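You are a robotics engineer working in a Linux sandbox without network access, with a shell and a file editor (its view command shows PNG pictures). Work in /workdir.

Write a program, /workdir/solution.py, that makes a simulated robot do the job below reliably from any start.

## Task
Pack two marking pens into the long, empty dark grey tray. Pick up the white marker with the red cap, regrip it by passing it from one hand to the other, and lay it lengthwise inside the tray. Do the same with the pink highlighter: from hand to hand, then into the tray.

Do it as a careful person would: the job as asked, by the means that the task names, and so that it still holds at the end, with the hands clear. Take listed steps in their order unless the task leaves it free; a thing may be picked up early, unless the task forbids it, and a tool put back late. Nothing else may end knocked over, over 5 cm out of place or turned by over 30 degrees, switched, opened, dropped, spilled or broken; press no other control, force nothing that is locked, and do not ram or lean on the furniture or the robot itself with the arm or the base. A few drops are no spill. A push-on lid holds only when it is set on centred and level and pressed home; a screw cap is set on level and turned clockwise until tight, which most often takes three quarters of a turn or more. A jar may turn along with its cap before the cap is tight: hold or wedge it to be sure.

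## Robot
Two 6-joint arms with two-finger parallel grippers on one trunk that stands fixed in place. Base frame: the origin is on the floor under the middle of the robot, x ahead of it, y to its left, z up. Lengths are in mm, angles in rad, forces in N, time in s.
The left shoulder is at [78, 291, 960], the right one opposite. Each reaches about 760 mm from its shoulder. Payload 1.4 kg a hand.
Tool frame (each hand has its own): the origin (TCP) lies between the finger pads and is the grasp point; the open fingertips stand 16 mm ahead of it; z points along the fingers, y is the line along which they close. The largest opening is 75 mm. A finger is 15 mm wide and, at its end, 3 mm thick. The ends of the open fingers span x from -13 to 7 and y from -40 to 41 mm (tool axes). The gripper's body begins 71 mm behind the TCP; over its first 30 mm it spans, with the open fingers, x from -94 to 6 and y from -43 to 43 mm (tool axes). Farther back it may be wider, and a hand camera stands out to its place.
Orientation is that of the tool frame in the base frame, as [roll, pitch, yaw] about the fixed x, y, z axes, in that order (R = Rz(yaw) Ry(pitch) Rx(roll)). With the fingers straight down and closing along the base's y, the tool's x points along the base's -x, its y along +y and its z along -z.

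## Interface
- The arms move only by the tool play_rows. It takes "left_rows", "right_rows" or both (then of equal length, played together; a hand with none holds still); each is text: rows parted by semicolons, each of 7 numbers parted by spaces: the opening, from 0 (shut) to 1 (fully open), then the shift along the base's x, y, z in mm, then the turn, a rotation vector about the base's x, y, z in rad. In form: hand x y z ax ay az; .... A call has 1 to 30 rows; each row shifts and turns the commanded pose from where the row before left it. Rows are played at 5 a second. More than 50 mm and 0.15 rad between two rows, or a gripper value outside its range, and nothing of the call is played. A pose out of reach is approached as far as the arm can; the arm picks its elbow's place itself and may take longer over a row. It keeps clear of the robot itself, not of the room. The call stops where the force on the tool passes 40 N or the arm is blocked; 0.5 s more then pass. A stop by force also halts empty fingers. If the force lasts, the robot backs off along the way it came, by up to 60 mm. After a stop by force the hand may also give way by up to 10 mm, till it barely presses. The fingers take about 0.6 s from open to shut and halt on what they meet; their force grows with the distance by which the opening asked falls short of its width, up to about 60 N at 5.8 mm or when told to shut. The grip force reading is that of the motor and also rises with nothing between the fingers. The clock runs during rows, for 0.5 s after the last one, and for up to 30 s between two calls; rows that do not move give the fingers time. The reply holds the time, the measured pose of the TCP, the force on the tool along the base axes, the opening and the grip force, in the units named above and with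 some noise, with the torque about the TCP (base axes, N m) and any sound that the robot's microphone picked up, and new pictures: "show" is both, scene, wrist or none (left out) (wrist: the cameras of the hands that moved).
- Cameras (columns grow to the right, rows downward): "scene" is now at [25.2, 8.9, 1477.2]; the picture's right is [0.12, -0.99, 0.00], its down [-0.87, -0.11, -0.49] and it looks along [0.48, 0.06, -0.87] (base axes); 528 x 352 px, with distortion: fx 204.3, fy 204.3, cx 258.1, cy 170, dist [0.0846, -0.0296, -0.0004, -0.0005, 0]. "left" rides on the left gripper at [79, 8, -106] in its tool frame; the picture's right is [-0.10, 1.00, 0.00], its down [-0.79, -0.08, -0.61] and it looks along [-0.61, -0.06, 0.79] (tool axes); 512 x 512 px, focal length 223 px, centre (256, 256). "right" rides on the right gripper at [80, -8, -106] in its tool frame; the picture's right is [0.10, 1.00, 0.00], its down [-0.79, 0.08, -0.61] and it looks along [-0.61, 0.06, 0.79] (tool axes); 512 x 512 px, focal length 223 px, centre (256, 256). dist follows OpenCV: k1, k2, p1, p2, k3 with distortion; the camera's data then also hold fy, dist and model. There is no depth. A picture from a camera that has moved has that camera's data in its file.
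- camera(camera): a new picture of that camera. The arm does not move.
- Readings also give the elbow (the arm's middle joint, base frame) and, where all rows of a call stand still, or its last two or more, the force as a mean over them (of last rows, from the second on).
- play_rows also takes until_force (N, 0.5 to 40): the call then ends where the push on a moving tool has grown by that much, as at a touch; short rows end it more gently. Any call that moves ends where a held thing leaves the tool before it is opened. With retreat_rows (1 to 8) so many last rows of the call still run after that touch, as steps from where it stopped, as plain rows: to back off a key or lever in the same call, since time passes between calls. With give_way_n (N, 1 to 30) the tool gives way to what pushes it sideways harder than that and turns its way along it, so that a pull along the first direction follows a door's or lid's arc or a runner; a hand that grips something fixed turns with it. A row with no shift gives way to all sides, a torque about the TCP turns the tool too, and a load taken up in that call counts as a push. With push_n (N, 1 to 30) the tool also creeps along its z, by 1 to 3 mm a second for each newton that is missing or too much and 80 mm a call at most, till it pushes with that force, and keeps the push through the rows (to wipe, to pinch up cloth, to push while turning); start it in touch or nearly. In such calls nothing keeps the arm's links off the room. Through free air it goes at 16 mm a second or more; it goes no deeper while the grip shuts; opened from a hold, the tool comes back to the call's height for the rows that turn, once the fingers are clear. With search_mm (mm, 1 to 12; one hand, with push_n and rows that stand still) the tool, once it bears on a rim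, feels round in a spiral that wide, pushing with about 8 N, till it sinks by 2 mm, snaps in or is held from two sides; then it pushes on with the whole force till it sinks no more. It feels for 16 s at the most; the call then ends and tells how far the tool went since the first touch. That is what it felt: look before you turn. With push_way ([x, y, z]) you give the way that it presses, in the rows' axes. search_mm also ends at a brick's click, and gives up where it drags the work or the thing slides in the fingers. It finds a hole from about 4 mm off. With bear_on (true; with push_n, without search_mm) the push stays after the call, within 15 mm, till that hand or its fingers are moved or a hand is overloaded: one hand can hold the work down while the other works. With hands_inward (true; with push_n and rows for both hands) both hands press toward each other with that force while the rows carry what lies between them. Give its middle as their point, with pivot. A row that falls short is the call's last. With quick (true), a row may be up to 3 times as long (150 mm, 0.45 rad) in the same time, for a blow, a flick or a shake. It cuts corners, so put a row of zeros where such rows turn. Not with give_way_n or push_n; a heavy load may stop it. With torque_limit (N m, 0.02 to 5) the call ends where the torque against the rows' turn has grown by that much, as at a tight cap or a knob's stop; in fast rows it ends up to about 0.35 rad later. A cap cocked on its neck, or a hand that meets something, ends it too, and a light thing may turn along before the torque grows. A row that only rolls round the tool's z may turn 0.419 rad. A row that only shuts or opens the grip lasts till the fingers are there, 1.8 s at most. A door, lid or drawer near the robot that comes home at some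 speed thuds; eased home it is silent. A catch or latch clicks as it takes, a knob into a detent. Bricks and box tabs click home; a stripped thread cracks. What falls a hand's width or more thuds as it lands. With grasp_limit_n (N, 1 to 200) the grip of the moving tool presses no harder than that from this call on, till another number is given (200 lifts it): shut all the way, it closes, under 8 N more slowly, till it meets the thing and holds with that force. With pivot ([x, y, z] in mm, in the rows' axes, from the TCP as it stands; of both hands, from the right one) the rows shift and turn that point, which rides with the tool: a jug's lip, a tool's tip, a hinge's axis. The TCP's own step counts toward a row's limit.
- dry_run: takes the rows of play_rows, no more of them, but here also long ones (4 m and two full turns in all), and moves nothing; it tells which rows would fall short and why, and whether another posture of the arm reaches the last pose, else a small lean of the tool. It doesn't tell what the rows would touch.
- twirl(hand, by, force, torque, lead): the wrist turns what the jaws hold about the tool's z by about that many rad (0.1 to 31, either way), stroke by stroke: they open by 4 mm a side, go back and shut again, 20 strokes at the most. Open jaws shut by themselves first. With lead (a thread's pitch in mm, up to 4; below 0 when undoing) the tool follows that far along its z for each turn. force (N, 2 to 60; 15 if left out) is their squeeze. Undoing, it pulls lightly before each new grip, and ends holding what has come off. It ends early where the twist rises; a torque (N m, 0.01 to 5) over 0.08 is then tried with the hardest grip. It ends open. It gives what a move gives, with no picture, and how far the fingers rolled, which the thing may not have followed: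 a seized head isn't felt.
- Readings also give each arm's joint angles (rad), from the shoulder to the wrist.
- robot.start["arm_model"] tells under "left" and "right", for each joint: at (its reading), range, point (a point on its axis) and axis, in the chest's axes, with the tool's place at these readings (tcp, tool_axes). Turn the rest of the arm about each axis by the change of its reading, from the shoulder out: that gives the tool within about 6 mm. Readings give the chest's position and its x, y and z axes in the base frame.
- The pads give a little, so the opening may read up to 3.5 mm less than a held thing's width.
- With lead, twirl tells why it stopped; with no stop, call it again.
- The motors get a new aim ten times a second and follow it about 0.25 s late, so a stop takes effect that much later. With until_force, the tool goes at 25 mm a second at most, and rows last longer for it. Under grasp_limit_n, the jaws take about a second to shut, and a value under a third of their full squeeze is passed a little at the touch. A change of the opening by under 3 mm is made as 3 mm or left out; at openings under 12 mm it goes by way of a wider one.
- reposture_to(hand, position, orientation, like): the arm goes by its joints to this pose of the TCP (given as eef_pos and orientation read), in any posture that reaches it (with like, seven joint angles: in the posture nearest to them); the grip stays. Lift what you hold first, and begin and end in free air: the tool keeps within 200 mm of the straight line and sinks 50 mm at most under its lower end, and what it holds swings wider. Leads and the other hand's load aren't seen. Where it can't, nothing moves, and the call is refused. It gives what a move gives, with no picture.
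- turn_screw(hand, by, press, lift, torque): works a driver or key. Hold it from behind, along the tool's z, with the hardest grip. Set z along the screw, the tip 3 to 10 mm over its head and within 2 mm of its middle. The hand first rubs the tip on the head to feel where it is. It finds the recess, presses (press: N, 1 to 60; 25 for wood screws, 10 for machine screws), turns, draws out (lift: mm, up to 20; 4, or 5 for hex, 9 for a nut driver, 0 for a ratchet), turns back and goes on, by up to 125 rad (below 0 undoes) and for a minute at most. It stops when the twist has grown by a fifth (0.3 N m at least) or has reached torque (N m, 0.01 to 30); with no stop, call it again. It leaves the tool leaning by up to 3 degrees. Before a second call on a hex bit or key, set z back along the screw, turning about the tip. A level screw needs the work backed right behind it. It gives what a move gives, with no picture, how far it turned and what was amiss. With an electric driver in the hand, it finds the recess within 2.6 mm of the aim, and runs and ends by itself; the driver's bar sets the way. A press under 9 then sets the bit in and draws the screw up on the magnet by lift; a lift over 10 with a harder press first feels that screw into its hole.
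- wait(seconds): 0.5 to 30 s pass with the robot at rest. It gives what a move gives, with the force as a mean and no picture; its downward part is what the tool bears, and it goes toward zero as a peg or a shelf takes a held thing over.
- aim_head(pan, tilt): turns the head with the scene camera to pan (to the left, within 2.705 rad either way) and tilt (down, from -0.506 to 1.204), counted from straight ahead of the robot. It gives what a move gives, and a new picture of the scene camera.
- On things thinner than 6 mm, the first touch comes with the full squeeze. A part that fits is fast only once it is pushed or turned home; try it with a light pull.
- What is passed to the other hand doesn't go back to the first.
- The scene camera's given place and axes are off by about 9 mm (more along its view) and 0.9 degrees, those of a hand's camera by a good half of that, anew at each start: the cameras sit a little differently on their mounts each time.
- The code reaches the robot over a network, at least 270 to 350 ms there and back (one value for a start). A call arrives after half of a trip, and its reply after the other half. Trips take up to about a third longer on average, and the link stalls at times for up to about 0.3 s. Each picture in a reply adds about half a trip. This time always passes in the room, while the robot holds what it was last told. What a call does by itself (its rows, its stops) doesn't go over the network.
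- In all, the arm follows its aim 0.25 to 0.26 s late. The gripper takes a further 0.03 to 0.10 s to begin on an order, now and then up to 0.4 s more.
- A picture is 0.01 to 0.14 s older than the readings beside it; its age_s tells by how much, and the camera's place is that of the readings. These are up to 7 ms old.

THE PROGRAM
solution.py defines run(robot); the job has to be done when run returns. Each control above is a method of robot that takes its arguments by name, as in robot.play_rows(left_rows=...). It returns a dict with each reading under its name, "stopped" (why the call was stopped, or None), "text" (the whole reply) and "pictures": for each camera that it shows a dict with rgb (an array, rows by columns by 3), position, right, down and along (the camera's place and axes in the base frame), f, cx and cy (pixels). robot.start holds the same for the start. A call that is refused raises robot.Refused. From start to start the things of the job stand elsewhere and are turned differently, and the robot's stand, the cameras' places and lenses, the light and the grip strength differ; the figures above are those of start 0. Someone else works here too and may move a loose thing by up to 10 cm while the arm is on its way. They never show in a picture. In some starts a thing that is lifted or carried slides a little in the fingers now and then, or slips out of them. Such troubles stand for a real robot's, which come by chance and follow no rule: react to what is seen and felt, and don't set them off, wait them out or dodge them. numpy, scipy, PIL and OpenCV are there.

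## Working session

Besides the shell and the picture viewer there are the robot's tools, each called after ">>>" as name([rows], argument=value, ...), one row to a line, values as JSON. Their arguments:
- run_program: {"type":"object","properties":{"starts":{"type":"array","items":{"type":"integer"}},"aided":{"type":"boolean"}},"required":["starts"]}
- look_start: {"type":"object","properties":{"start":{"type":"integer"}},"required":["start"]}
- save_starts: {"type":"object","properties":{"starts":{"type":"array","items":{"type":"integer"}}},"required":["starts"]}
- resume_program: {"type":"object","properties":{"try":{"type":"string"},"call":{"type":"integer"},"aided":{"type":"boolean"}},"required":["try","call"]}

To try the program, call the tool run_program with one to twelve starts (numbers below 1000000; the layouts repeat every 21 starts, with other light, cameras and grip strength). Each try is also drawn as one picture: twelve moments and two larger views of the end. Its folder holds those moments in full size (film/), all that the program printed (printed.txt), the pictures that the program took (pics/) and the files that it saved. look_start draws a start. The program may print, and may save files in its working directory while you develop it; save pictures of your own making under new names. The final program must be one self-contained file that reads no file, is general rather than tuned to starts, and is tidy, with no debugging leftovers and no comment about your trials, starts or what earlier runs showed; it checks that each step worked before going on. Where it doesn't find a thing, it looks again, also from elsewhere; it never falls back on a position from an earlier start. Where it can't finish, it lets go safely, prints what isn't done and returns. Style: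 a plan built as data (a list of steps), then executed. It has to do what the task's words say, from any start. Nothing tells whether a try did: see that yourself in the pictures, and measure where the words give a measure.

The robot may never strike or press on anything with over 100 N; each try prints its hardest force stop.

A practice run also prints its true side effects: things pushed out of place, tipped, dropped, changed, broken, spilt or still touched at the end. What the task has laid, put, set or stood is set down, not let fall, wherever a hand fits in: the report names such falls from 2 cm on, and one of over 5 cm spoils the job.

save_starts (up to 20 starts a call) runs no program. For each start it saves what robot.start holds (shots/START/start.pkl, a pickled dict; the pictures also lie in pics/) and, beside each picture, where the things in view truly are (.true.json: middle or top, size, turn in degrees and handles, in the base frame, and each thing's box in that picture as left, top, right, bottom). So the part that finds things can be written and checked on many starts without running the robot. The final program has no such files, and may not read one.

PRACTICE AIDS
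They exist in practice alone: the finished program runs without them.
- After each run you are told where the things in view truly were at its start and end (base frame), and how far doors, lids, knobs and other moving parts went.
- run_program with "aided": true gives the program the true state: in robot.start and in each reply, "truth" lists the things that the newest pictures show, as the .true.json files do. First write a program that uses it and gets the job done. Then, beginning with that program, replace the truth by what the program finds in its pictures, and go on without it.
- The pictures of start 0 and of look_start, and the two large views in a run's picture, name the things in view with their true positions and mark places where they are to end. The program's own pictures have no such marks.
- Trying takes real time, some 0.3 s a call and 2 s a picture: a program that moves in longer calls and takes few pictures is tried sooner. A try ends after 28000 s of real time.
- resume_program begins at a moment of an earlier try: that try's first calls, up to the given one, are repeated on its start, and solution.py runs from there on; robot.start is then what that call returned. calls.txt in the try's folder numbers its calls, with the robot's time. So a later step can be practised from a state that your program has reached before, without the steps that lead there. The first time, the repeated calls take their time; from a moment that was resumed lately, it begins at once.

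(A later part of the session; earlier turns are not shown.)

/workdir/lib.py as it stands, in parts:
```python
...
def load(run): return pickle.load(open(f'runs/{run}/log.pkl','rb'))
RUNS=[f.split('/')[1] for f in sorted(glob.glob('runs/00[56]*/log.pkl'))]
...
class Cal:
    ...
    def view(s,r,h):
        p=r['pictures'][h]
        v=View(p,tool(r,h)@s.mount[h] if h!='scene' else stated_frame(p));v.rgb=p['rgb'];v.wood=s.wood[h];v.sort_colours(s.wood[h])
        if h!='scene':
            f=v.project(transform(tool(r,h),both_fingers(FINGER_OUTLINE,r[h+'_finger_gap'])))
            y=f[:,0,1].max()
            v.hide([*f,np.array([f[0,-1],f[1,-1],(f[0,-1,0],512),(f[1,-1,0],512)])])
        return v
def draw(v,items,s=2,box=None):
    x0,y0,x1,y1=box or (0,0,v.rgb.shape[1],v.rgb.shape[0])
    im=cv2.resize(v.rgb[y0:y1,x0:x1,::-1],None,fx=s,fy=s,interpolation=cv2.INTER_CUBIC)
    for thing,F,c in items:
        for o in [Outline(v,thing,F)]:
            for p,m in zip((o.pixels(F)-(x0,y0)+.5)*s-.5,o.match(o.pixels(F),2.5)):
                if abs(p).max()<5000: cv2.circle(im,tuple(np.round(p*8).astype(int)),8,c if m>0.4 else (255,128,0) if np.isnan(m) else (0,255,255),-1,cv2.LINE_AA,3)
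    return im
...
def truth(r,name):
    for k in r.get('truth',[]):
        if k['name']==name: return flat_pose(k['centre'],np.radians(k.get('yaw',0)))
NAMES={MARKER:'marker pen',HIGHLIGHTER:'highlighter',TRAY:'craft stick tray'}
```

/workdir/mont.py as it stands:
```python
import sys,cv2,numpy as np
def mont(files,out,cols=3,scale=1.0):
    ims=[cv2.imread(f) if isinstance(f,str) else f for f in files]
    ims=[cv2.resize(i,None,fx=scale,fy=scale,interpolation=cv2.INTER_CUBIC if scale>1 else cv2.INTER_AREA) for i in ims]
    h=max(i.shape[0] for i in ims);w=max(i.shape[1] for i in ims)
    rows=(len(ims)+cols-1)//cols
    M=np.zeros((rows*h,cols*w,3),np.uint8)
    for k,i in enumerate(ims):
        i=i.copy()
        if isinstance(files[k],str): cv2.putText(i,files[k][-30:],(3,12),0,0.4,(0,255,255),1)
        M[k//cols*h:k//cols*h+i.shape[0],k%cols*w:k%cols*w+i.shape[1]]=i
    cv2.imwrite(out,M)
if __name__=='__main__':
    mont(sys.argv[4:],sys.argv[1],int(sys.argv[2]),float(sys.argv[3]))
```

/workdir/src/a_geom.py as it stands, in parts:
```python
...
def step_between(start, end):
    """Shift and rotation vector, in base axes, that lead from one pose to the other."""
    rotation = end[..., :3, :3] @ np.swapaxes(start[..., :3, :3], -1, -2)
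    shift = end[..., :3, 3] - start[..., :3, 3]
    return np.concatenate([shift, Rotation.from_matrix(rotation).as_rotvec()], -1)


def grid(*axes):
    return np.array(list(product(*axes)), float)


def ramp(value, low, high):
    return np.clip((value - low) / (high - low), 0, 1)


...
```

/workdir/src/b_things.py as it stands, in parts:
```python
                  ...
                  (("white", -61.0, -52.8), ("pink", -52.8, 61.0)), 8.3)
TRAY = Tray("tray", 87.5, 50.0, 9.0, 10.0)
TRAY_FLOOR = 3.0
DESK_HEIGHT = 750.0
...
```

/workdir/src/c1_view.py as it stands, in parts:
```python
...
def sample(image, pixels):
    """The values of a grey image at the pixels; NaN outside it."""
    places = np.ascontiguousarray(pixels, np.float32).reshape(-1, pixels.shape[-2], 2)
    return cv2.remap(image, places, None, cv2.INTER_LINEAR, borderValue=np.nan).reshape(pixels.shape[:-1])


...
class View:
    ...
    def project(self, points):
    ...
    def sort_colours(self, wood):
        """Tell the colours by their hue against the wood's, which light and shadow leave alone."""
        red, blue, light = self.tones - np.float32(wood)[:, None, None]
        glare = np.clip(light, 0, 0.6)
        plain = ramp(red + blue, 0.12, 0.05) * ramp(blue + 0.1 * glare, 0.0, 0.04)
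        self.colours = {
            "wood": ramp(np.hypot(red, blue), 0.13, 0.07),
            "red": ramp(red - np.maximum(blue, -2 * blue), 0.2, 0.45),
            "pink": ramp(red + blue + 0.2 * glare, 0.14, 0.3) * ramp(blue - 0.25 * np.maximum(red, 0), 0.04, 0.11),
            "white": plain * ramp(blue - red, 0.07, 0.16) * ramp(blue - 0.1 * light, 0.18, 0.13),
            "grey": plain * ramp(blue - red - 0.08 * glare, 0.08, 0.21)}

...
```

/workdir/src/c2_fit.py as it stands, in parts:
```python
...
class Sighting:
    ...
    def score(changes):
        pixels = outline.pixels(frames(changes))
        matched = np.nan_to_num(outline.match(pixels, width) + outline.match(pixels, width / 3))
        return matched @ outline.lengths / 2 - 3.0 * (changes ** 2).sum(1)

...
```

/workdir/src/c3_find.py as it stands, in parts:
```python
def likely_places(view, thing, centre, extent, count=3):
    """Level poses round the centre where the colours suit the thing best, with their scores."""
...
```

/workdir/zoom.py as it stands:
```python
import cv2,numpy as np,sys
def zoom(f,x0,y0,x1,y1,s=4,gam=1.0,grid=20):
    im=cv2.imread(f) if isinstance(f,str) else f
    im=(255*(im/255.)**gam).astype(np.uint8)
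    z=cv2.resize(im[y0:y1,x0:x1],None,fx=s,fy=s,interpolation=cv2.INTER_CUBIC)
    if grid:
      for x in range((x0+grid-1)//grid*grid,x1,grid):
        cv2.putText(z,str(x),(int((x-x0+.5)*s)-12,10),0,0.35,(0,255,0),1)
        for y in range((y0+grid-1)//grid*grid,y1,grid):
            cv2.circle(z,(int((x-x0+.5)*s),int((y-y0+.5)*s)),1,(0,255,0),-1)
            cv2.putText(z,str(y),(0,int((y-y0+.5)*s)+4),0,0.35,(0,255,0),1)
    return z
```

View /workdir/v/a.png

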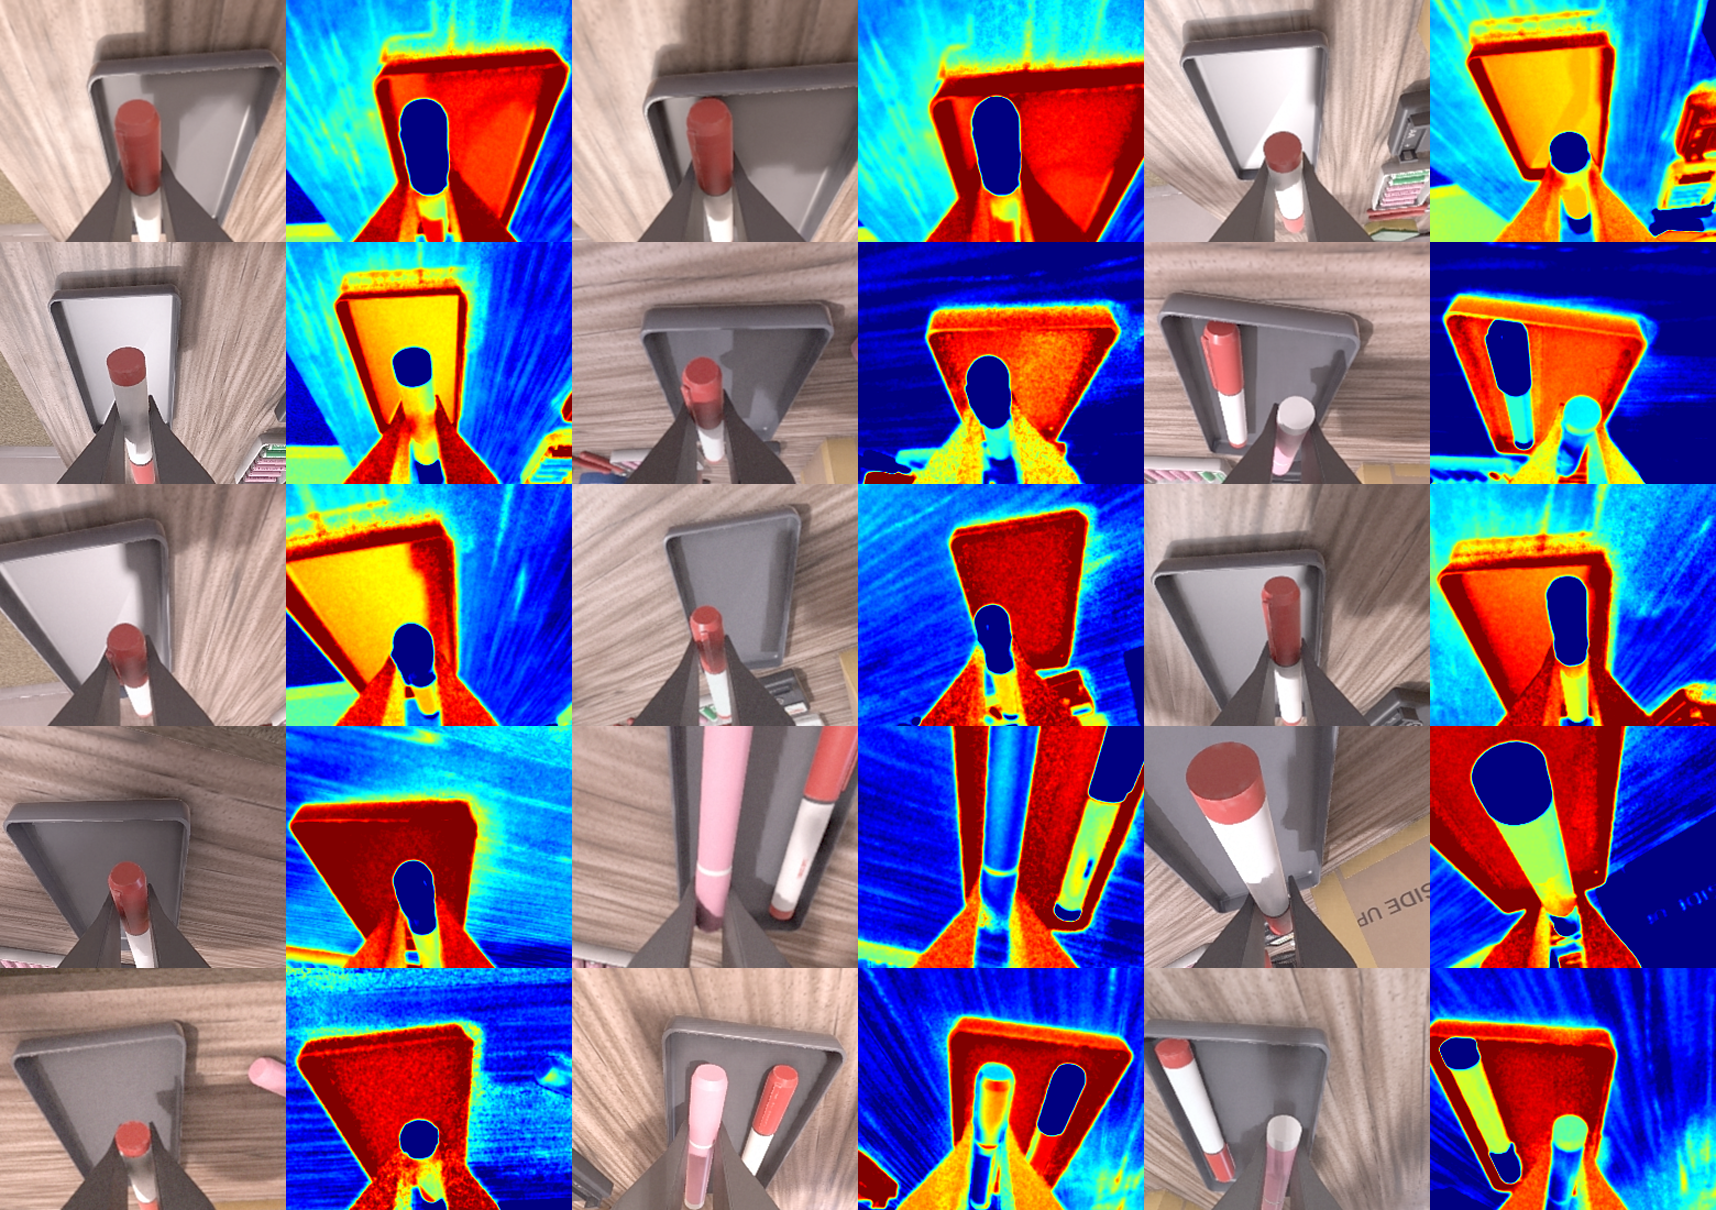

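```bash
cd /workdir && python3 - <<'EOF'
s=open('src/c1_view.py').read()
s=s.replace('ramp(blue - red - 0.08 * glare, 0.08, 0.21)','ramp(blue - red - 0.15 * light, 0.09, 0.38)')
s=s.replace('''        glare = np.clip''','''        wooden = ramp(np.hypot(red, blue), 0.13, 0.07)
        light -= np.average(light, weights=wooden + 1e-3)
        glare = np.clip''').replace('"wood": ramp(np.hypot(red, blue), 0.13, 0.07)','"wood": wooden')
open('src/c1_view.py','w').write(s)
EOF
python3 u10.py put40 60
```

```text
start0  l |  -1   5  -9  -2  4  1 q0.63 s0.82 e -5 -3  3 |   1   5  -6   1  2  1 q0.49 s0.74 e -3  1  1 |   9   2  -5   0  3  0 q0.44 s0.67 e-10  0  1 |  -2   2  -9  -1  4  0 q0.64 s1.00 e -4 -2  3 0.2
start0  r |   3 -11 -10  -5  3  2 q0.60 s0.82 e -4 -6  4 |   4  -9  -9  -2  2  2 q0.62 s0.75 e -4 -1  5 |  11 -10  -7  -4  3  3 q0.47 s0.57 e-10 -2  1 |  -1  -9 -10  -2  2  4 q0.67 s0.98 e -5 -1  5 0.2
start2  l |   4 -17  -3  -1 -2 -0 q0.72 s0.55 e 13 -0  7 |   1 -18  -0   0 -1 -1 q0.66 s0.54 e 13  0  4 |  -1 -19   0  -1 -3 -1 q0.62 s0.49 e 14 -1  4 |   3 -17  -0  -1 -2 -1 q0.60 s0.78 e 10 -1  6 0.2
start2  r |  -1   2  -1  -2  1  1 q0.60 s0.76 e  3 -1 -2 |  -2   3  -0  -1  1  1 q0.60 s0.65 e  1 -2  2 |  -1   2   1   1  0  1 q0.66 s0.58 e -1 -0  1 |  -2   1   6   1  3  3 q0.72 s0.79 e -4 -1  3 0.2
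start1  l |  -3   5  -6  -1  3  1 q0.64 s0.72 e  3 -4  2 |   1   5  -6  -1  4  0 q0.56 s0.60 e  2 -1  2 |   3   5  -5  -0  4 -1 q0.50 s0.54 e -0 -0  1 |  -3   4  -6  -1  3 -0 q0.62 s0.69 e -5 -1  4 0.2
start1  r |  10  27   8  -0 -6  0 q0.77 s0.74 e -5 -2 15 |   6  20   6   4 -4  1 q0.68 s0.64 e -0  1 -1 |   0  19   7   2 -6  0 q0.59 s0.56 e  1  3  1 |   9  25  11   0 -5  1 q0.86 s0.78 e -2 -0  9 0.2
start10 l |  -0  11  -9   3  1 -1 q0.65 s0.81 e  2 -2  9 |   2  10  -9   1  1 -1 q0.51 s0.69 e -3  1  8 |   5  13  -6   0  0 -1 q0.76 s0.52 e -9  1  5 |  -2   8  -7   4  3 -1 q0.57 s0.92 e  0  2  5 0.2
start10 r |   1   1  -4  -1  1 -1 q0.80 s0.69 e -7 -1  6 |  -0   6  -3  -0  1 -1 q0.65 s0.57 e -5 -1  6 |  -4  10  -9  -1  4  1 q0.61 s0.55 e -9 -5 13 |   2   2  -3   0 -0 -1 q0.74 s0.74 e -4 -1  5 0.2
start15 l |   7 -11   1  -2 -0 -2 q0.48 s0.65 e  9 -1  4 |   9  -9   2  -1 -1 -2 q0.34 s0.61 e  9 -2  2 |   8 -10   2   4 -1 -1 q0.36 s0.55 e  7 -5  3 |   3 -12   6   1 -1  1 q0.45 s0.74 e 10 -0  5 0.2
start15 r |   3   5   4   1 -0 -0 q0.55 s0.72 e  4  1  2 |   2   2   3  -1  0 -1 q0.42 s0.66 e  2  2  3 |  10   7  -8   1  0 -1 q0.39 s0.66 e 12  6 12 |   5   4   4   1 -1 -1 q0.53 s0.77 e  7  0  6 0.2
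start17 l |  -3 -13  -5   2 -0 -2 q0.56 s0.69 e-15  1  4 |  -1 -20  -0   0 -0 -1 q0.53 s0.58 e-16  1  3 |  -5 -21  -2   1  1 -2 q0.44 s0.51 e-20 -0  4 |  -3 -15  -4   0 -0 -2 q0.49 s0.71 e-14 -0  2 0.2
start17 r |   3  11   3   2 -2  1 q0.78 s0.57 e  3  1  5 |   0  12   3   2 -2  1 q0.73 s0.59 e  4  0  5 |  -1  11   2   0 -2  0 q0.72 s0.55 e  4 -1  3 |   7  16  -3   6  0  2 q0.77 s0.85 e  6 -4 12 0.2
start3  l |   5  11  -2   0  1 -1 q0.53 s0.71 e -7 -2  3 |   8   9  -2   1  1 -1 q0.45 s0.58 e -6  1  2 |   9   8  -3   1  1 -1 q0.42 s0.54 e -7  2  3 |   6  11  -1   1  1 -0 q0.49 s0.70 e-10 -1  9 0.2
start3  r |  -1   3  -2   1 -1  3 q0.47 s0.73 e -0 -2  5 |  -1   3  -2   1 -1  4 q0.55 s0.48 e -3 -2  4 |   3  11 -10  -3 -2  4 q0.55 s0.47 e -9-10  9 |  -0   3  -1   2 -0  3 q0.51 s0.91 e -1  1  7 0.2
start4  l |   6   4   0  -1 -1 -2 q0.59 s0.70 e  9 -4  4 |   2  -6   2  -0 -2 -2 q0.47 s0.57 e  1 -1  3 |  -1 -23  -1   1  0 -3 q0.39 s0.43 e-16 -1  5 |   7   4   6  -4 -5  0 q0.54 s0.77 e 20 -4-15 0.2
start4  r |   2   7   0   2 -0  2 q0.86 s0.61 e  4  2  5 |   0   7   1   1  0  2 q0.81 s0.58 e  4 -1  4 |   1   5   2   2  1  3 q0.69 s0.56 e  4 -0  2 |   2   9   0   3  0  3 q0.73 s0.76 e  5 -1  8 0.2
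start5  l |  -1   5  -3   0  2  1 q0.72 s0.67 e -2  1  2 |   2   5  -3  -0  2  1 q0.64 s0.55 e -4  0  2 |   3   4  -3  -0  2  1 q0.53 s0.50 e -6  1  2 |  -1   5  -3   0  2  1 q0.74 s0.71 e -6  1  7 0.2
start5  r |   2   9   3   4 -1 -1 q0.55 s0.69 e -0  4  2 |   0   6   2  -1 -0  0 q0.68 s0.50 e -1 -2 -0 |  19  18 -10   2 -0 -1 q0.41 s0.59 e-22-10 14 |   2   9   3   0 -1 -1 q0.67 s0.89 e -1  0  2 0.2
start6  l |   1   1   0  -2 -2 -1 q0.59 s0.68 e  8  0  3 |   3 -17   1  -1 -1 -2 q0.44 s0.53 e-10 -1  1 |  -4   0  -0  -2 -3 -2 q0.43 s0.55 e  7  1  3 |   1   1  -1   0  1 -2 q0.51 s0.76 e  4 -1  9 0.2
start6  r |  -2   5   7   6  2  2 q0.58 s0.73 e -8  3 -3 |  -1   8  -4  -0 -2  2 q0.67 s0.51 e  6  2  7 |   1   3  -3   3  1  3 q0.50 s0.49 e -1  1  4 |  -0   2  -1   3 -1  3 q0.52 s0.90 e  0 -0  6 0.2
start7  l |  -1  -1  -3   2  3  2 q0.51 s0.69 e-10  1 -0 |  -0  -5  -4   3  6  0 q0.46 s0.59 e-12 -2  3 |   5  -8   2  -0  0  4 q0.32 s0.48 e-13 -2 -4 |   0   0  -2   4  1  3 q0.46 s0.70 e -8  1  1 0.2
start7  r |   5  12   3   1 -1  2 q0.74 s0.58 e  4 -4  4 |   2  14   2   0 -2  2 q0.64 s0.57 e  5 -1  3 |   1  14  -0  -1 -5  0 q0.74 s0.53 e  6  2  6 |   5   8   9  -1 -3  2 q0.70 s0.80 e  2 -0  0 0.2
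start8  l |  -2  -4  -4   0  0 -2 q0.72 s0.52 e  0 -2 10 |  -1  -3  -0   0  3 -1 q0.67 s0.52 e  0 -4  6 |  -0   4   0  -3 -2 -1 q0.77 s0.48 e  6  2  2 |  -2  -6  -1  -1 -2 -2 q0.64 s0.82 e  1  1  5 0.2
start8  r |  -1  -3  -8  -1  3  4 q0.88 s0.72 e  4 -1  5 |   1  -1  -5  -1  3  4 q0.79 s0.61 e  4 -2  2 |   3  -1  -8  -5  1  2 q0.81 s0.57 e  5 -1  6 |  -1  -4  -8  -1  3  4 q0.86 s0.78 e  6 -1  7 0.2
start9  l |   6  -0  -2   2  2  4 q0.58 s0.65 e 11 -1  2 |   2   1  -0  -0  1  3 q0.52 s0.62 e  4  0  2 |  -1   1  -1   1  0  3 q0.40 s0.59 e  3  0  3 |   2   2   0  -0  0  3 q0.53 s0.71 e  6  0  5 0.2
```

```bash
cd /workdir && cat > u12.py <<'EOF'
from lib import *
_m=maximise
def maximise(score,*a,**k):
    r=_m(score,*a,**k)
    if len(r)==6: print('   max',r,score(r[None]))
    return r
_l=least_squares
def least_squares(*a,**k):
    r=_l(*a,**k);print('   ls',r.x,r.cost);return r
for run,i in [('006_start17',15),('005_start2',15)]:
    L=load(run);C=Cal(L);r=L[i]['reply'];v=C.view(r,'left');T=truth(r,NAMES[TRAY])
    for sc,F in likely_places(v,TRAY,T[:3,3],(210,210),2): print(sc,step_between(T,F))
    s=fit(v,TRAY,T,(8,7,7,.04,.05,.08));print((s.frame-T)[:3,3],s.quality)
EOF
python3 u12.py
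```

```text
0.2843098273058331 [ 2.1 16.3  0.  -0.  -0.  -3.1]
0.1611168617042651 [-12.  -47.4   0.    0.    0.    3. ]
[ -3.4 -12.7  -4.6] 0.5218160339743845
0.2904716756200454 [16.3 -4.9  0.   0.   0.   0.3]
0.21110735184299756 [-26.2  44.6   0.    0.    0.    1.4]
[  0.8 -18.    0.3] 0.6283852376338999
```

```bash
cd /workdir && sed -i 's/^for run,i in/import lib;lib.maximise=maximise;lib.least_squares=least_squares;ims=[]\nfor run,i in/' u12.py && cat >> u12.py <<'EOF'
    v.rgb=np.dstack([np.nan_to_num(v.colours['grey'])*255]*3).astype(np.uint8);ims.append(draw(v,[(TRAY,s.frame,(0,255,0)),(TRAY,T,(0,0,255))],3,(150,90,390,320)))
mont(ims,'v/a.png',2,1)
EOF
python3 u12.py
```

```text
0.2843098273058331 [ 2.1 16.3  0.  -0.  -0.  -3.1]
0.1611168617042651 [-12.  -47.4   0.    0.    0.    3. ]
   max [ 0.9 -0.  -0.2 -0.   0.3 -0.2] [212.9]
   max [ 1.4 -0.1 -0.4 -0.1  0.3 -0.3] [177.4]
   ls [ 1.5 -0.2 -0.6 -0.1  0.8 -0.4] 27.57672271326409
   ls [ 1.6 -0.2 -0.7 -0.1  0.7 -0.4] 18.554732108962614
   ls [ 1.6 -0.2 -0.7 -0.1  0.5 -0.4] 15.0727424625703
[ -3.4 -12.7  -4.6] 0.5218160339743845
0.2904716756200454 [16.3 -4.9  0.   0.   0.   0.3]
0.21110735184299756 [-26.2  44.6   0.    0.    0.    1.4]
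   max [-2.1 -0.   0.1 -0.9 -0.3 -0. ] [265.3]
   max [-2.1 -0.1  0.1 -0.7  0.1 -0.1] [201.9]
   ls [-2.3 -0.1  0.  -0.4  0.  -0.2] 17.96794794870584
   ls [-2.3 -0.1  0.1 -0.3  0.1 -0.2] 14.228722550581958
   ls [-2.3 -0.1  0.  -0.3  0.  -0.2] 13.76856416495436
[  0.8 -18.    0.3] 0.6283852376338999
```

View /workdir/v/a.png

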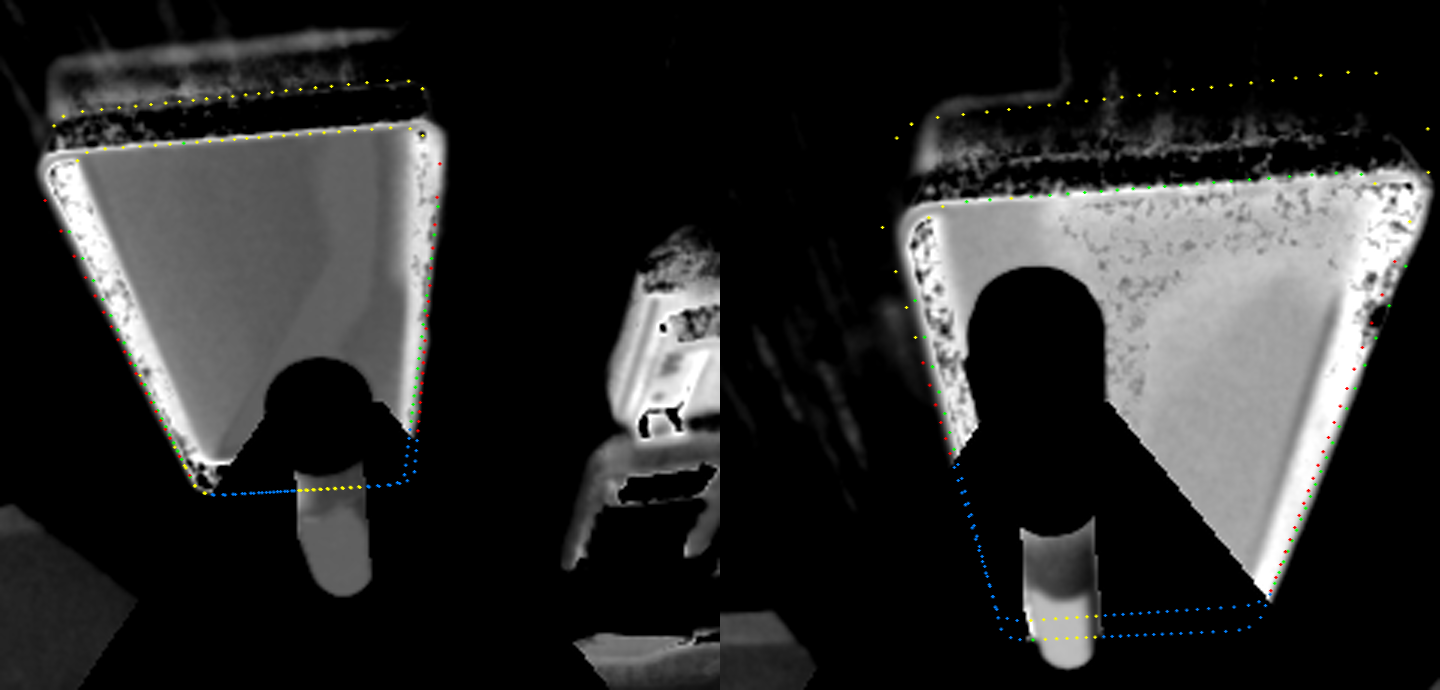

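```bash
cd /workdir && sed -i 's/"grey": plain \* /"grey": /' src/c1_view.py && python3 u10.py put40 60
```

```text
start0  l |  -1   4  -9  -1  4  1 q0.75 s0.82 e -5 -1  3 |   1   4  -6   3  1  1 q0.61 s0.76 e -3  5  1 |  14  -2  -5   1  3  0 q0.49 s0.68 e-16  1  1 |  -2   2  -9  -1  4  0 q0.75 s0.99 e -5 -2  3 0.2
start0  r |   4 -11 -12  -3  2  2 q0.65 s0.82 e -5 -2  7 |   4  -9  -9  -2  2  2 q0.65 s0.75 e -4 -0  5 |   8 -10  -9  -1  2  3 q0.75 s0.45 e -8 -0  4 |   1  -8 -12  -4  2  3 q0.67 s0.99 e -6 -3  7 0.2
start2  l |   3 -10  -0  -3 -0 -1 q0.75 s0.56 e  2  2  5 |   1 -11  -1  -0 -1 -1 q0.76 s0.56 e  6  0  4 |  -0  -9   0  -1 -1 -1 q0.72 s0.52 e  4 -0  3 |   4 -11  -0  -2  0 -1 q0.74 s0.84 e  3  0  5 0.2
start2  r |  -1   3  -0  -0  1  1 q0.82 s0.75 e  4 -0 -2 |  -2   3  -0   0  2  2 q0.81 s0.65 e  0 -2  2 |  -2   3  -0   1  2  2 q0.78 s0.58 e -3 -1  4 |  -1   4   3   2  1  1 q0.86 s0.80 e -6  0  5 0.2
start1  l |  -4   5  -6  -1  3  1 q0.78 s0.72 e  3 -4  2 |   1   6  -6  -1  4  0 q0.75 s0.60 e  2 -1  2 |   3   5  -5   0  4 -0 q0.70 s0.53 e -0 -1  0 |  -3   4  -6  -1  3 -0 q0.79 s0.69 e -5 -1  5 0.2
start1  r |  10  27   9  -0 -6  0 q0.84 s0.74 e -5 -2 15 |   5  20   8   1 -6 -0 q0.78 s0.62 e -2  1  5 |   1  20   6   4 -5  1 q0.67 s0.57 e  1  2 -0 |   8  25  11  -0 -5  1 q0.91 s0.78 e -2 -0 10 0.2
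start10 l |   0  11 -10   2  0 -1 q0.81 s0.81 e  2 -2  9 |   1   8  -9   2  1 -1 q0.73 s0.60 e -1  1  8 |   5  14  -7  -0  0 -1 q0.76 s0.57 e-10  1  6 |  -2   9  -7   3  3 -1 q0.83 s0.91 e -1  2  5 0.2
start10 r |   1   2  -4  -1  1 -1 q0.87 s0.69 e -7 -0  6 |  -0   5  -2  -1 -0 -1 q0.71 s0.57 e -5 -1  4 |   0   5  -1  -0  0 -1 q0.71 s0.53 e -4 -1  3 |   2   2  -3   0 -0 -1 q0.86 s0.74 e -4 -1  5 0.3
start15 l |   6 -11   1  -2 -0 -2 q0.82 s0.67 e  8 -1  4 |   5  -8   2  -2 -0 -2 q0.78 s0.61 e  5 -1  1 |   6  -6   2  -1 -0 -2 q0.70 s0.57 e  3 -1  1 |   2 -11   5   1 -1 -0 q0.73 s0.76 e  9  0  5 0.3
start15 r |   4   5   3   0 -1 -1 q0.85 s0.72 e  4  2  4 |   4   1   3   0 -1 -1 q0.75 s0.65 e  4  0  3 |   3   2   2   0 -1 -1 q0.62 s0.65 e  5  0  3 |   5   4   4   1 -1 -1 q0.85 s0.77 e  7  0  6 0.3
start17 l |  -1  -2  -5   3  3 -2 q0.73 s0.71 e -5 -5  6 |   1  -8  -1   1  1 -1 q0.70 s0.61 e -4 -1  5 |  -0  -4   1  -1 -2  0 q0.64 s0.54 e -1 -1 -1 |  -1  -4  -4   0  1 -1 q0.70 s0.70 e -3 -0  2 0.3
start17 r |   3  11   3   2 -2  1 q0.90 s0.57 e  3  0  4 |   0  12   3   2 -2  1 q0.85 s0.59 e  5  1  5 |  -1  11   4   2 -0  1 q0.73 s0.53 e  4 -1  1 |   3  12   3   3 -2  1 q0.88 s0.85 e  3 -0  5 0.4
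start3  l |   6  10  -3  -0  1 -1 q0.78 s0.71 e -7 -2  4 |   8   9  -2   1  1 -1 q0.74 s0.58 e -6  1  2 |   8   8  -3   1  2 -1 q0.66 s0.54 e -6  2  2 |   6  11  -1   2  2 -0 q0.79 s0.70 e-10 -1  8 0.3
start3  r |  -1   4  -3  -1 -2  4 q0.74 s0.74 e  0 -7  5 |  -1   3  -3   1 -1  4 q0.73 s0.49 e -1 -2  5 |  -1   2  -2   2 -1  4 q0.68 s0.47 e -2 -1  4 |  -1   4  -3  -0 -1  4 q0.70 s0.91 e -1 -1  8 0.3
start4  l |   6  -8   0   0 -1 -2 q0.68 s0.68 e -4 -4  3 |   2 -11   0   0 -1 -2 q0.62 s0.56 e -3 -3  5 |  -1 -12  -2   1  1 -3 q0.65 s0.51 e -5 -1  7 |   6  -9   2  -1 -2 -1 q0.71 s0.75 e  8 -3-11 0.5
start4  r |   2   8   0   2 -0  2 q0.89 s0.61 e  4  1  5 |   1   7   0   1  0  2 q0.82 s0.58 e  5 -1  4 |   1   5   2   2  1  3 q0.69 s0.56 e  4 -0  2 |   2   9   0   3  0  2 q0.86 s0.76 e  5 -1  8 0.3
start5  l |  -1   5  -2   1  2  1 q0.81 s0.67 e -2  2  1 |   2   5  -2   1  2  1 q0.74 s0.56 e -3  1  1 |   3   4  -2   0  2  1 q0.68 s0.50 e -6  1  1 |  -1   5  -3  -0  2  1 q0.82 s0.71 e -6  1  7 0.3
start5  r |   1  10   4  -1 -2 -1 q0.79 s0.68 e  0 -6 -1 |  -0   6   1  -0 -1 -1 q0.67 s0.50 e  0 -3  1 |  16   9   1   0 -1 -1 q0.48 s0.54 e-17 -2  2 |   1  11   0  -0 -2 -1 q0.78 s0.90 e -1 -2  4 0.3
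start6  l |   4 -10  -0  -2  0 -1 q0.65 s0.66 e -4 -4  5 |   0  -9   2  -1 -3 -1 q0.58 s0.55 e -2  0  0 |  -1 -10   0  -1 -3 -2 q0.53 s0.52 e -3  1  3 |   4  -9   2  -1 -2 -2 q0.70 s0.71 e -5 -1  5 0.3
start6  r |  -2   5   7   7  1  2 q0.65 s0.73 e -7  3 -3 |   0   3  -6   2 -2  1 q0.65 s0.51 e  1  2  8 |   1   5  -4   1  1  2 q0.71 s0.48 e  2 -1  4 |   1   2  -2   1  2  2 q0.78 s0.91 e  0 -2  6 0.3
start7  l |  -1   7  -3   2  5  2 q0.69 s0.71 e -2 -3  1 |  -0   4   0   0 -0  3 q0.58 s0.59 e  1  2 -3 | -34  37  -6   2 -0 -55 q0.08 s0.82 e-31 45  3 |  -1   6  -4   1  3  2 q0.66 s0.74 e -2  1  4 0.2
start7  r |   5  13   1   2 -1  2 q0.80 s0.58 e  4 -2  7 |   2  14   1  -0 -2  2 q0.81 s0.58 e  6 -1  3 |   1  14   1   0 -3  2 q0.82 s0.52 e  6 -0  5 |   6  10   5  -0 -2  3 q0.88 s0.81 e  4 -2  4 0.2
start8  l |  -3  -6  -4   1 -0 -2 q0.80 s0.46 e -5 -1 10 |  -1  -2  -1  -0  3 -1 q0.68 s0.54 e  1 -3  6 |  -1   2   0  -2 -1 -1 q0.80 s0.47 e  4  2  3 |  -2  -6  -1  -1 -2 -2 q0.81 s0.82 e  1  1  5 0.3
start8  r |  -1  -3  -8  -1  3  4 q0.91 s0.72 e  4 -2  5 |   1  -2  -5  -0  4  4 q0.82 s0.61 e  3 -2  1 |   1  -1  -3  -2  3  4 q0.75 s0.57 e  2  1  1 |  -1  -4  -8  -1  3  4 q0.90 s0.78 e  6 -1  6 0.2
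start9  l |   1   1  -1   1  0  3 q0.82 s0.66 e  3 -1  2 |   2   1  -1  -1  1  3 q0.76 s0.62 e  4  1  1 |   1   1  -2   1  1  2 q0.66 s0.59 e  5  0  3 |   2   2   0  -0  0  3 q0.79 s0.70 e  6  0  5 0.2
```

```bash
cd /workdir && sed -i 's/Tray("tray", 87.5, 50.0, 9.0, 10.0)/Tray("tray", 86.7, 49.0, 8.7, 9.0)/' src/b_things.py && python3 u10.py put40 5 | cut -c1-150 | awk -F'|' '{print $1, substr($2,24), substr($3,24)}' ; cat >> src/c3_find.py <<'EOF'


def bare_depth(view):
    """How far ahead of the robot the bare desk ends and the other things begin."""
    xs, ys = np.arange(480, 800, 4), np.arange(-350, 351, 10)
    wood = sample(view.colours["wood"], view.project(grid(xs, ys, (DESK_HEIGHT,))))
    return float(xs[np.nan_to_num(wood - 0.65).reshape(len(xs), -1).mean(1).cumsum().argmax()])
EOF
cat > u9.py <<'EOF'
from lib import *
for run in RUNS:
    L=load(run);C=Cal(L)
    for i,e in enumerate(L):
        r=e['reply']
        if 'scene' in r.get('pictures',{}) and i:
            v=C.view(r,'scene');o=f"{run[4:]:8} {e['tag']:7}";t=time.time();fd=bare_depth(v)
            for th in NAMES:
                T=truth(r,NAMES[th]);f=likely_places(v,th,np.array([545,0,759.]),(215,700));s,F=f[0]
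                d=step_between(T,F) if T is not None else np.full(6,np.nan)
                far=[x[0] for x in f if np.linalg.norm((x[1]-F)[:3,3])>100]+[0]
                o+=' | %.2f %.2f %4.0f %4.0f %4.0f'%(s,far[0],d[0],d[1],np.degrees(d[5]))
            print(o,fd,'%.0f'%(fd-d[0]-(truth(r,'battery tray')[0,3]-37.5)))
EOF
python3 u9.py
```

```text
start0  l  q0.76 s0.82 e -3 -1 -0  q0.65 s0.75 e -2  3 -1 
start0  r  q0.65 s0.82 e -3 -1  3  q0.64 s0.75 e -3  1  3 
start2  l  q0.75 s0.56 e  1  2  1  q0.76 s0.56 e  3 -0  2 
start2  r  q0.82 s0.74 e  7 -0 -5  q0.81 s0.64 e  3 -1  0 
start1  l  q0.79 s0.72 e  5 -4 -2  q0.75 s0.60 e  4 -2 -0 
start1  r  q0.86 s0.74 e -3 -1  8  q0.77 s0.62 e -0  2  3 
start10 l  q0.81 s0.81 e  1 -4  6  q0.72 s0.60 e -1 -0  5 
start10 r  q0.86 s0.68 e -4 -0  3  q0.72 s0.56 e -2 -1  1 
start15 l  q0.81 s0.66 e  5 -1  1  q0.79 s0.61 e  2 -1 -1 
start15 r  q0.85 s0.72 e  2  2  0  q0.75 s0.65 e  2  1  2 
start17 l  q0.72 s0.71 e -3 -5  2  q0.71 s0.61 e -1 -1  2 
start17 r  q0.89 s0.57 e  2  1  1  q0.85 s0.59 e  2  1  2 
start3  l  q0.78 s0.71 e -4 -3  0  q0.74 s0.58 e -3 -0 -0 
start3  r  q0.76 s0.74 e -1 -3  3  q0.72 s0.49 e  0 -1  2 
start4  l  q0.68 s0.68 e -2 -5 -0  q0.62 s0.55 e -1 -3  1 
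start4  r  q0.90 s0.61 e  2  3  2  q0.82 s0.58 e  2 -1  1 
start5  l  q0.81 s0.66 e  1  1 -3  q0.75 s0.56 e -1 -0 -1 
start5  r  q0.78 s0.67 e  1 -4 -4  q0.67 s0.50 e  1 -1 -2 
start6  l  q0.65 s0.66 e -3 -6  1  q0.59 s0.55 e  0 -1 -3 
start6  r  q0.64 s0.71 e -9  4 -7  q0.80 s0.51 e  1  2  3 
start7  l  q0.69 s0.71 e  1 -3 -3  q0.57 s0.59 e  3  1 -4 
start7  r  q0.80 s0.58 e  3 -1  3  q0.82 s0.57 e  3 -1 -0 
start8  l  q0.80 s0.46 e -5 -1  7  q0.72 s0.52 e -1 -2  3 
start8  r  q0.92 s0.72 e  3 -0  2  q0.83 s0.61 e  2 -1 -1 
start9  l  q0.82 s0.66 e  1 -1 -1  q0.77 s0.62 e  2  0 -1 
start0   survey  | 0.73 0.33   -3    6    4 | 0.77 0.00   -5    3    3 | 0.77 0.23   -6    4 -179 660.0 -6
start0   check   | 0.55 0.34   -1   -1   -1 | 0.76 0.00   -5    3    3 | 0.62 0.30   -4    3 -179 660.0 -8
start0   check   | 0.39 0.34   -2    2   -2 | 0.40 0.24   -2    3    4 | 0.50 0.25   -1    4 -179 660.0 -12Traceback (most recent call last):
  File "/workdir/u9.py", line 13, in <module>
    print(o,fd,'%.0f'%(fd-d[0]-(truth(r,'battery tray')[0,3]-37.5)))
                                ~~~~~~~~~~~~~~~~~~~~~~~^^^^^
TypeError: 'NoneType' object is not subscriptable
```

```bash
cd /workdir && sed -i "s/truth(r,'battery tray')/[t for t in (truth(e['reply'],'battery tray') for e in L) if t is not None][0]/; s/np.array(\[545,0,759.\]),(215,700)/np.array([(fd+350)\/2,0,759.]),((fd-350)\/2,700)/" u9.py && python3 u9.py
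```

```text
start0   survey  | 0.72 0.33   -4    6    4 | 0.71 0.00   -8    3    3 | 0.77 0.00   -7    4 -179 660.0 -6
start0   check   | 0.55 0.24   -1   -1   -1 | 0.71 0.00   -8    3    3 | 0.60 0.30   -5    3 -179 660.0 -8
start0   check   | 0.39 0.30   -2    2   -2 | 0.40 0.00   -2    3    4 | 0.48 0.25   -9    4 -179 660.0 -4
start2   survey  | 0.78 0.34   16    3   -4 | 0.85 0.00   16    7   -3 | 0.75 0.00   16    9    0 688.0 -0
start2   check   | 0.46 0.28   18    6   -2 | 0.85 0.00   19    7   -3 | 0.64 0.29   19    9    0 688.0 -4
start2   check   | 0.56 0.33   19    8   -2 | 0.46 0.00   19    7    2 | 0.53 0.00   18    6    0 688.0 -2
start1   survey  | 0.73 0.35    6    9   -1 | 0.91 0.00   10    7   -3 | 0.74 0.00   11    8    3 676.0 -8
start1   check   | 0.50 0.32   17    4   -1 | 0.91 0.00   10    7   -3 | 0.64 0.30    9    5    1 676.0 -6
start1   check   | 0.49 0.38   15    4   -1 | 0.92 0.00   10    3   -1 | 0.64 0.23    9    5    0 676.0 -6
start10  survey  | 0.75 0.33   -1    0    3 | 0.51 0.00   -8   -0    1 | 0.78 0.00   -2    4   -2 664.0 -6
start10  check   | 0.43 0.34    2    3   -2 | 0.53 0.00   -8   -0    1 | 0.63 0.28   -1    5   -2 664.0 -8
start10  check   | 0.44 0.31   -1    0   -2 | 0.38 0.00    7    0    6 | 0.52 0.23   -1    5   -2 664.0 -8
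start12  survey  | 0.80 0.36    8   12   -2 | 0.89 0.00    9    9   -4 | 0.80 0.00    6    8   -2 676.0 -2
start15  survey  | 0.67 0.35   19   -3    1 | 0.83 0.00   11   -1   -3 | 0.77 0.00   14    1    0 736.0 -0
start15  check   | 0.59 0.36   20   -1    0 | 0.84 0.00   11   -1   -3 | 0.60 0.32   19    3    2 736.0 -6
start15  check   | 0.58 0.35   20   -1    0 | 0.50 0.00   18    1    5 | 0.50 0.26   19    3    2 736.0 -6
start17  survey  | 0.79 0.36  -19    7    0 | 0.69 0.00  -22    6    1 | 0.81 0.00  -20    5 -179 600.0 -2
start17  check   | 0.51 0.29  -19    4    4 | 0.69 0.00  -22    6    1 | 0.65 0.00  -20    8 -179 600.0 -2
start17  check   | 0.50 0.37  -15    4   -5 | 0.53 0.00  -19    7   -5 | 0.52 0.24  -17   11  180 600.0 -6
start3   survey  | 0.84 0.00   16  -17    1 | 0.85 0.00   19   -2   -3 | 0.73 0.00   19  -12   -1 640.0 -2
start3   check   | 0.53 0.25   22   -8    1 | 0.85 0.00   19   -2   -3 | 0.60 0.23   21  -10    0 640.0 -4
start3   check   | 0.63 0.36   20  -10    1 | 0.53 0.00   21  -15   -5 | 0.49 0.21   22  -14    0 640.0 -4
start4   survey  | 0.79 0.34   16   -2   -2 | 0.89 0.00   16    2    4 | 0.80 0.00   17   -1  178 688.0 -2
start4   check   | 0.59 0.32   15   -1   -3 | 0.89 0.00   16    2    4 | 0.61 0.27   18    1  179 688.0 -2
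start4   check   | 0.47 0.33   18   -1   -3 | 0.41 0.00   15   -1    0 | 0.53 0.25   16    1  180 688.0 -0
start5   survey  | 0.66 0.34   34  -11   -3 | 0.79 0.00   27    4    5 | 0.71 0.00   23   -1   -3 704.0 8
start5   check   | 0.55 0.28   26   -2   -2 | 0.80 0.00   27    4    5 | 0.58 0.27   22   -3   -2 704.0 10
start5   check   | 0.55 0.34   29   -0   -2 | 0.52 0.00   27   -6   -2 | 0.50 0.26   23    2   -2 704.0 8
start6   survey  | 0.83 0.00   14   -7    2 | 0.89 0.00   11    0    2 | 0.78 0.00   14   -1  177 632.0 -4
start6   check   | 0.34 0.29   22    3   -4 | 0.89 0.00   11    0    2 | 0.65 0.00   11   -5 -176 632.0 -2
start6   check   | 0.38 0.36   22    3   -4 | 0.61 0.00   14   -3   -3 | 0.55 0.00   11    1  178 632.0 -2
start7   survey  | 0.74 0.00   13  -26   -4 | 0.83 0.00    6  -24    2 | 0.73 0.00   13  -25 -176 724.0 -12
start7   check   | 0.61 0.32   12  -25    5 | 0.84 0.00    6  -24    2 | 0.62 0.31    9  -18 -177 724.0 -8
start7   check   | 0.46 0.33   15  -25    5 | 0.41 0.00   14  -29   13 | 0.52 0.25   10  -18 -176 724.0 -8
start8   survey  | 0.77 0.33    6   16    0 | 0.91 0.00   -3   17    4 | 0.85 0.00   -2   18 -178 616.0 -4
start8   check   | 0.59 0.28    4   19   -1 | 0.92 0.00   -3   17    4 | 0.69 0.23    1   17 -178 616.0 -8
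start8   check   | 0.61 0.32    2   17    0 | 0.64 0.00   -1   16   -1 | 0.58 0.00   -5   19 -177 620.0 2
start9   survey  | 0.79 0.00    3  -20    4 | 0.80 0.00   -9  -17   -2 | 0.78 0.00   -6  -14   -2 660.0 -6
start9   check   | 0.62 0.31    3  -15    0 | 0.80 0.00   -9  -17   -2 | 0.58 0.23   -4  -13   -2 656.0 -12
```

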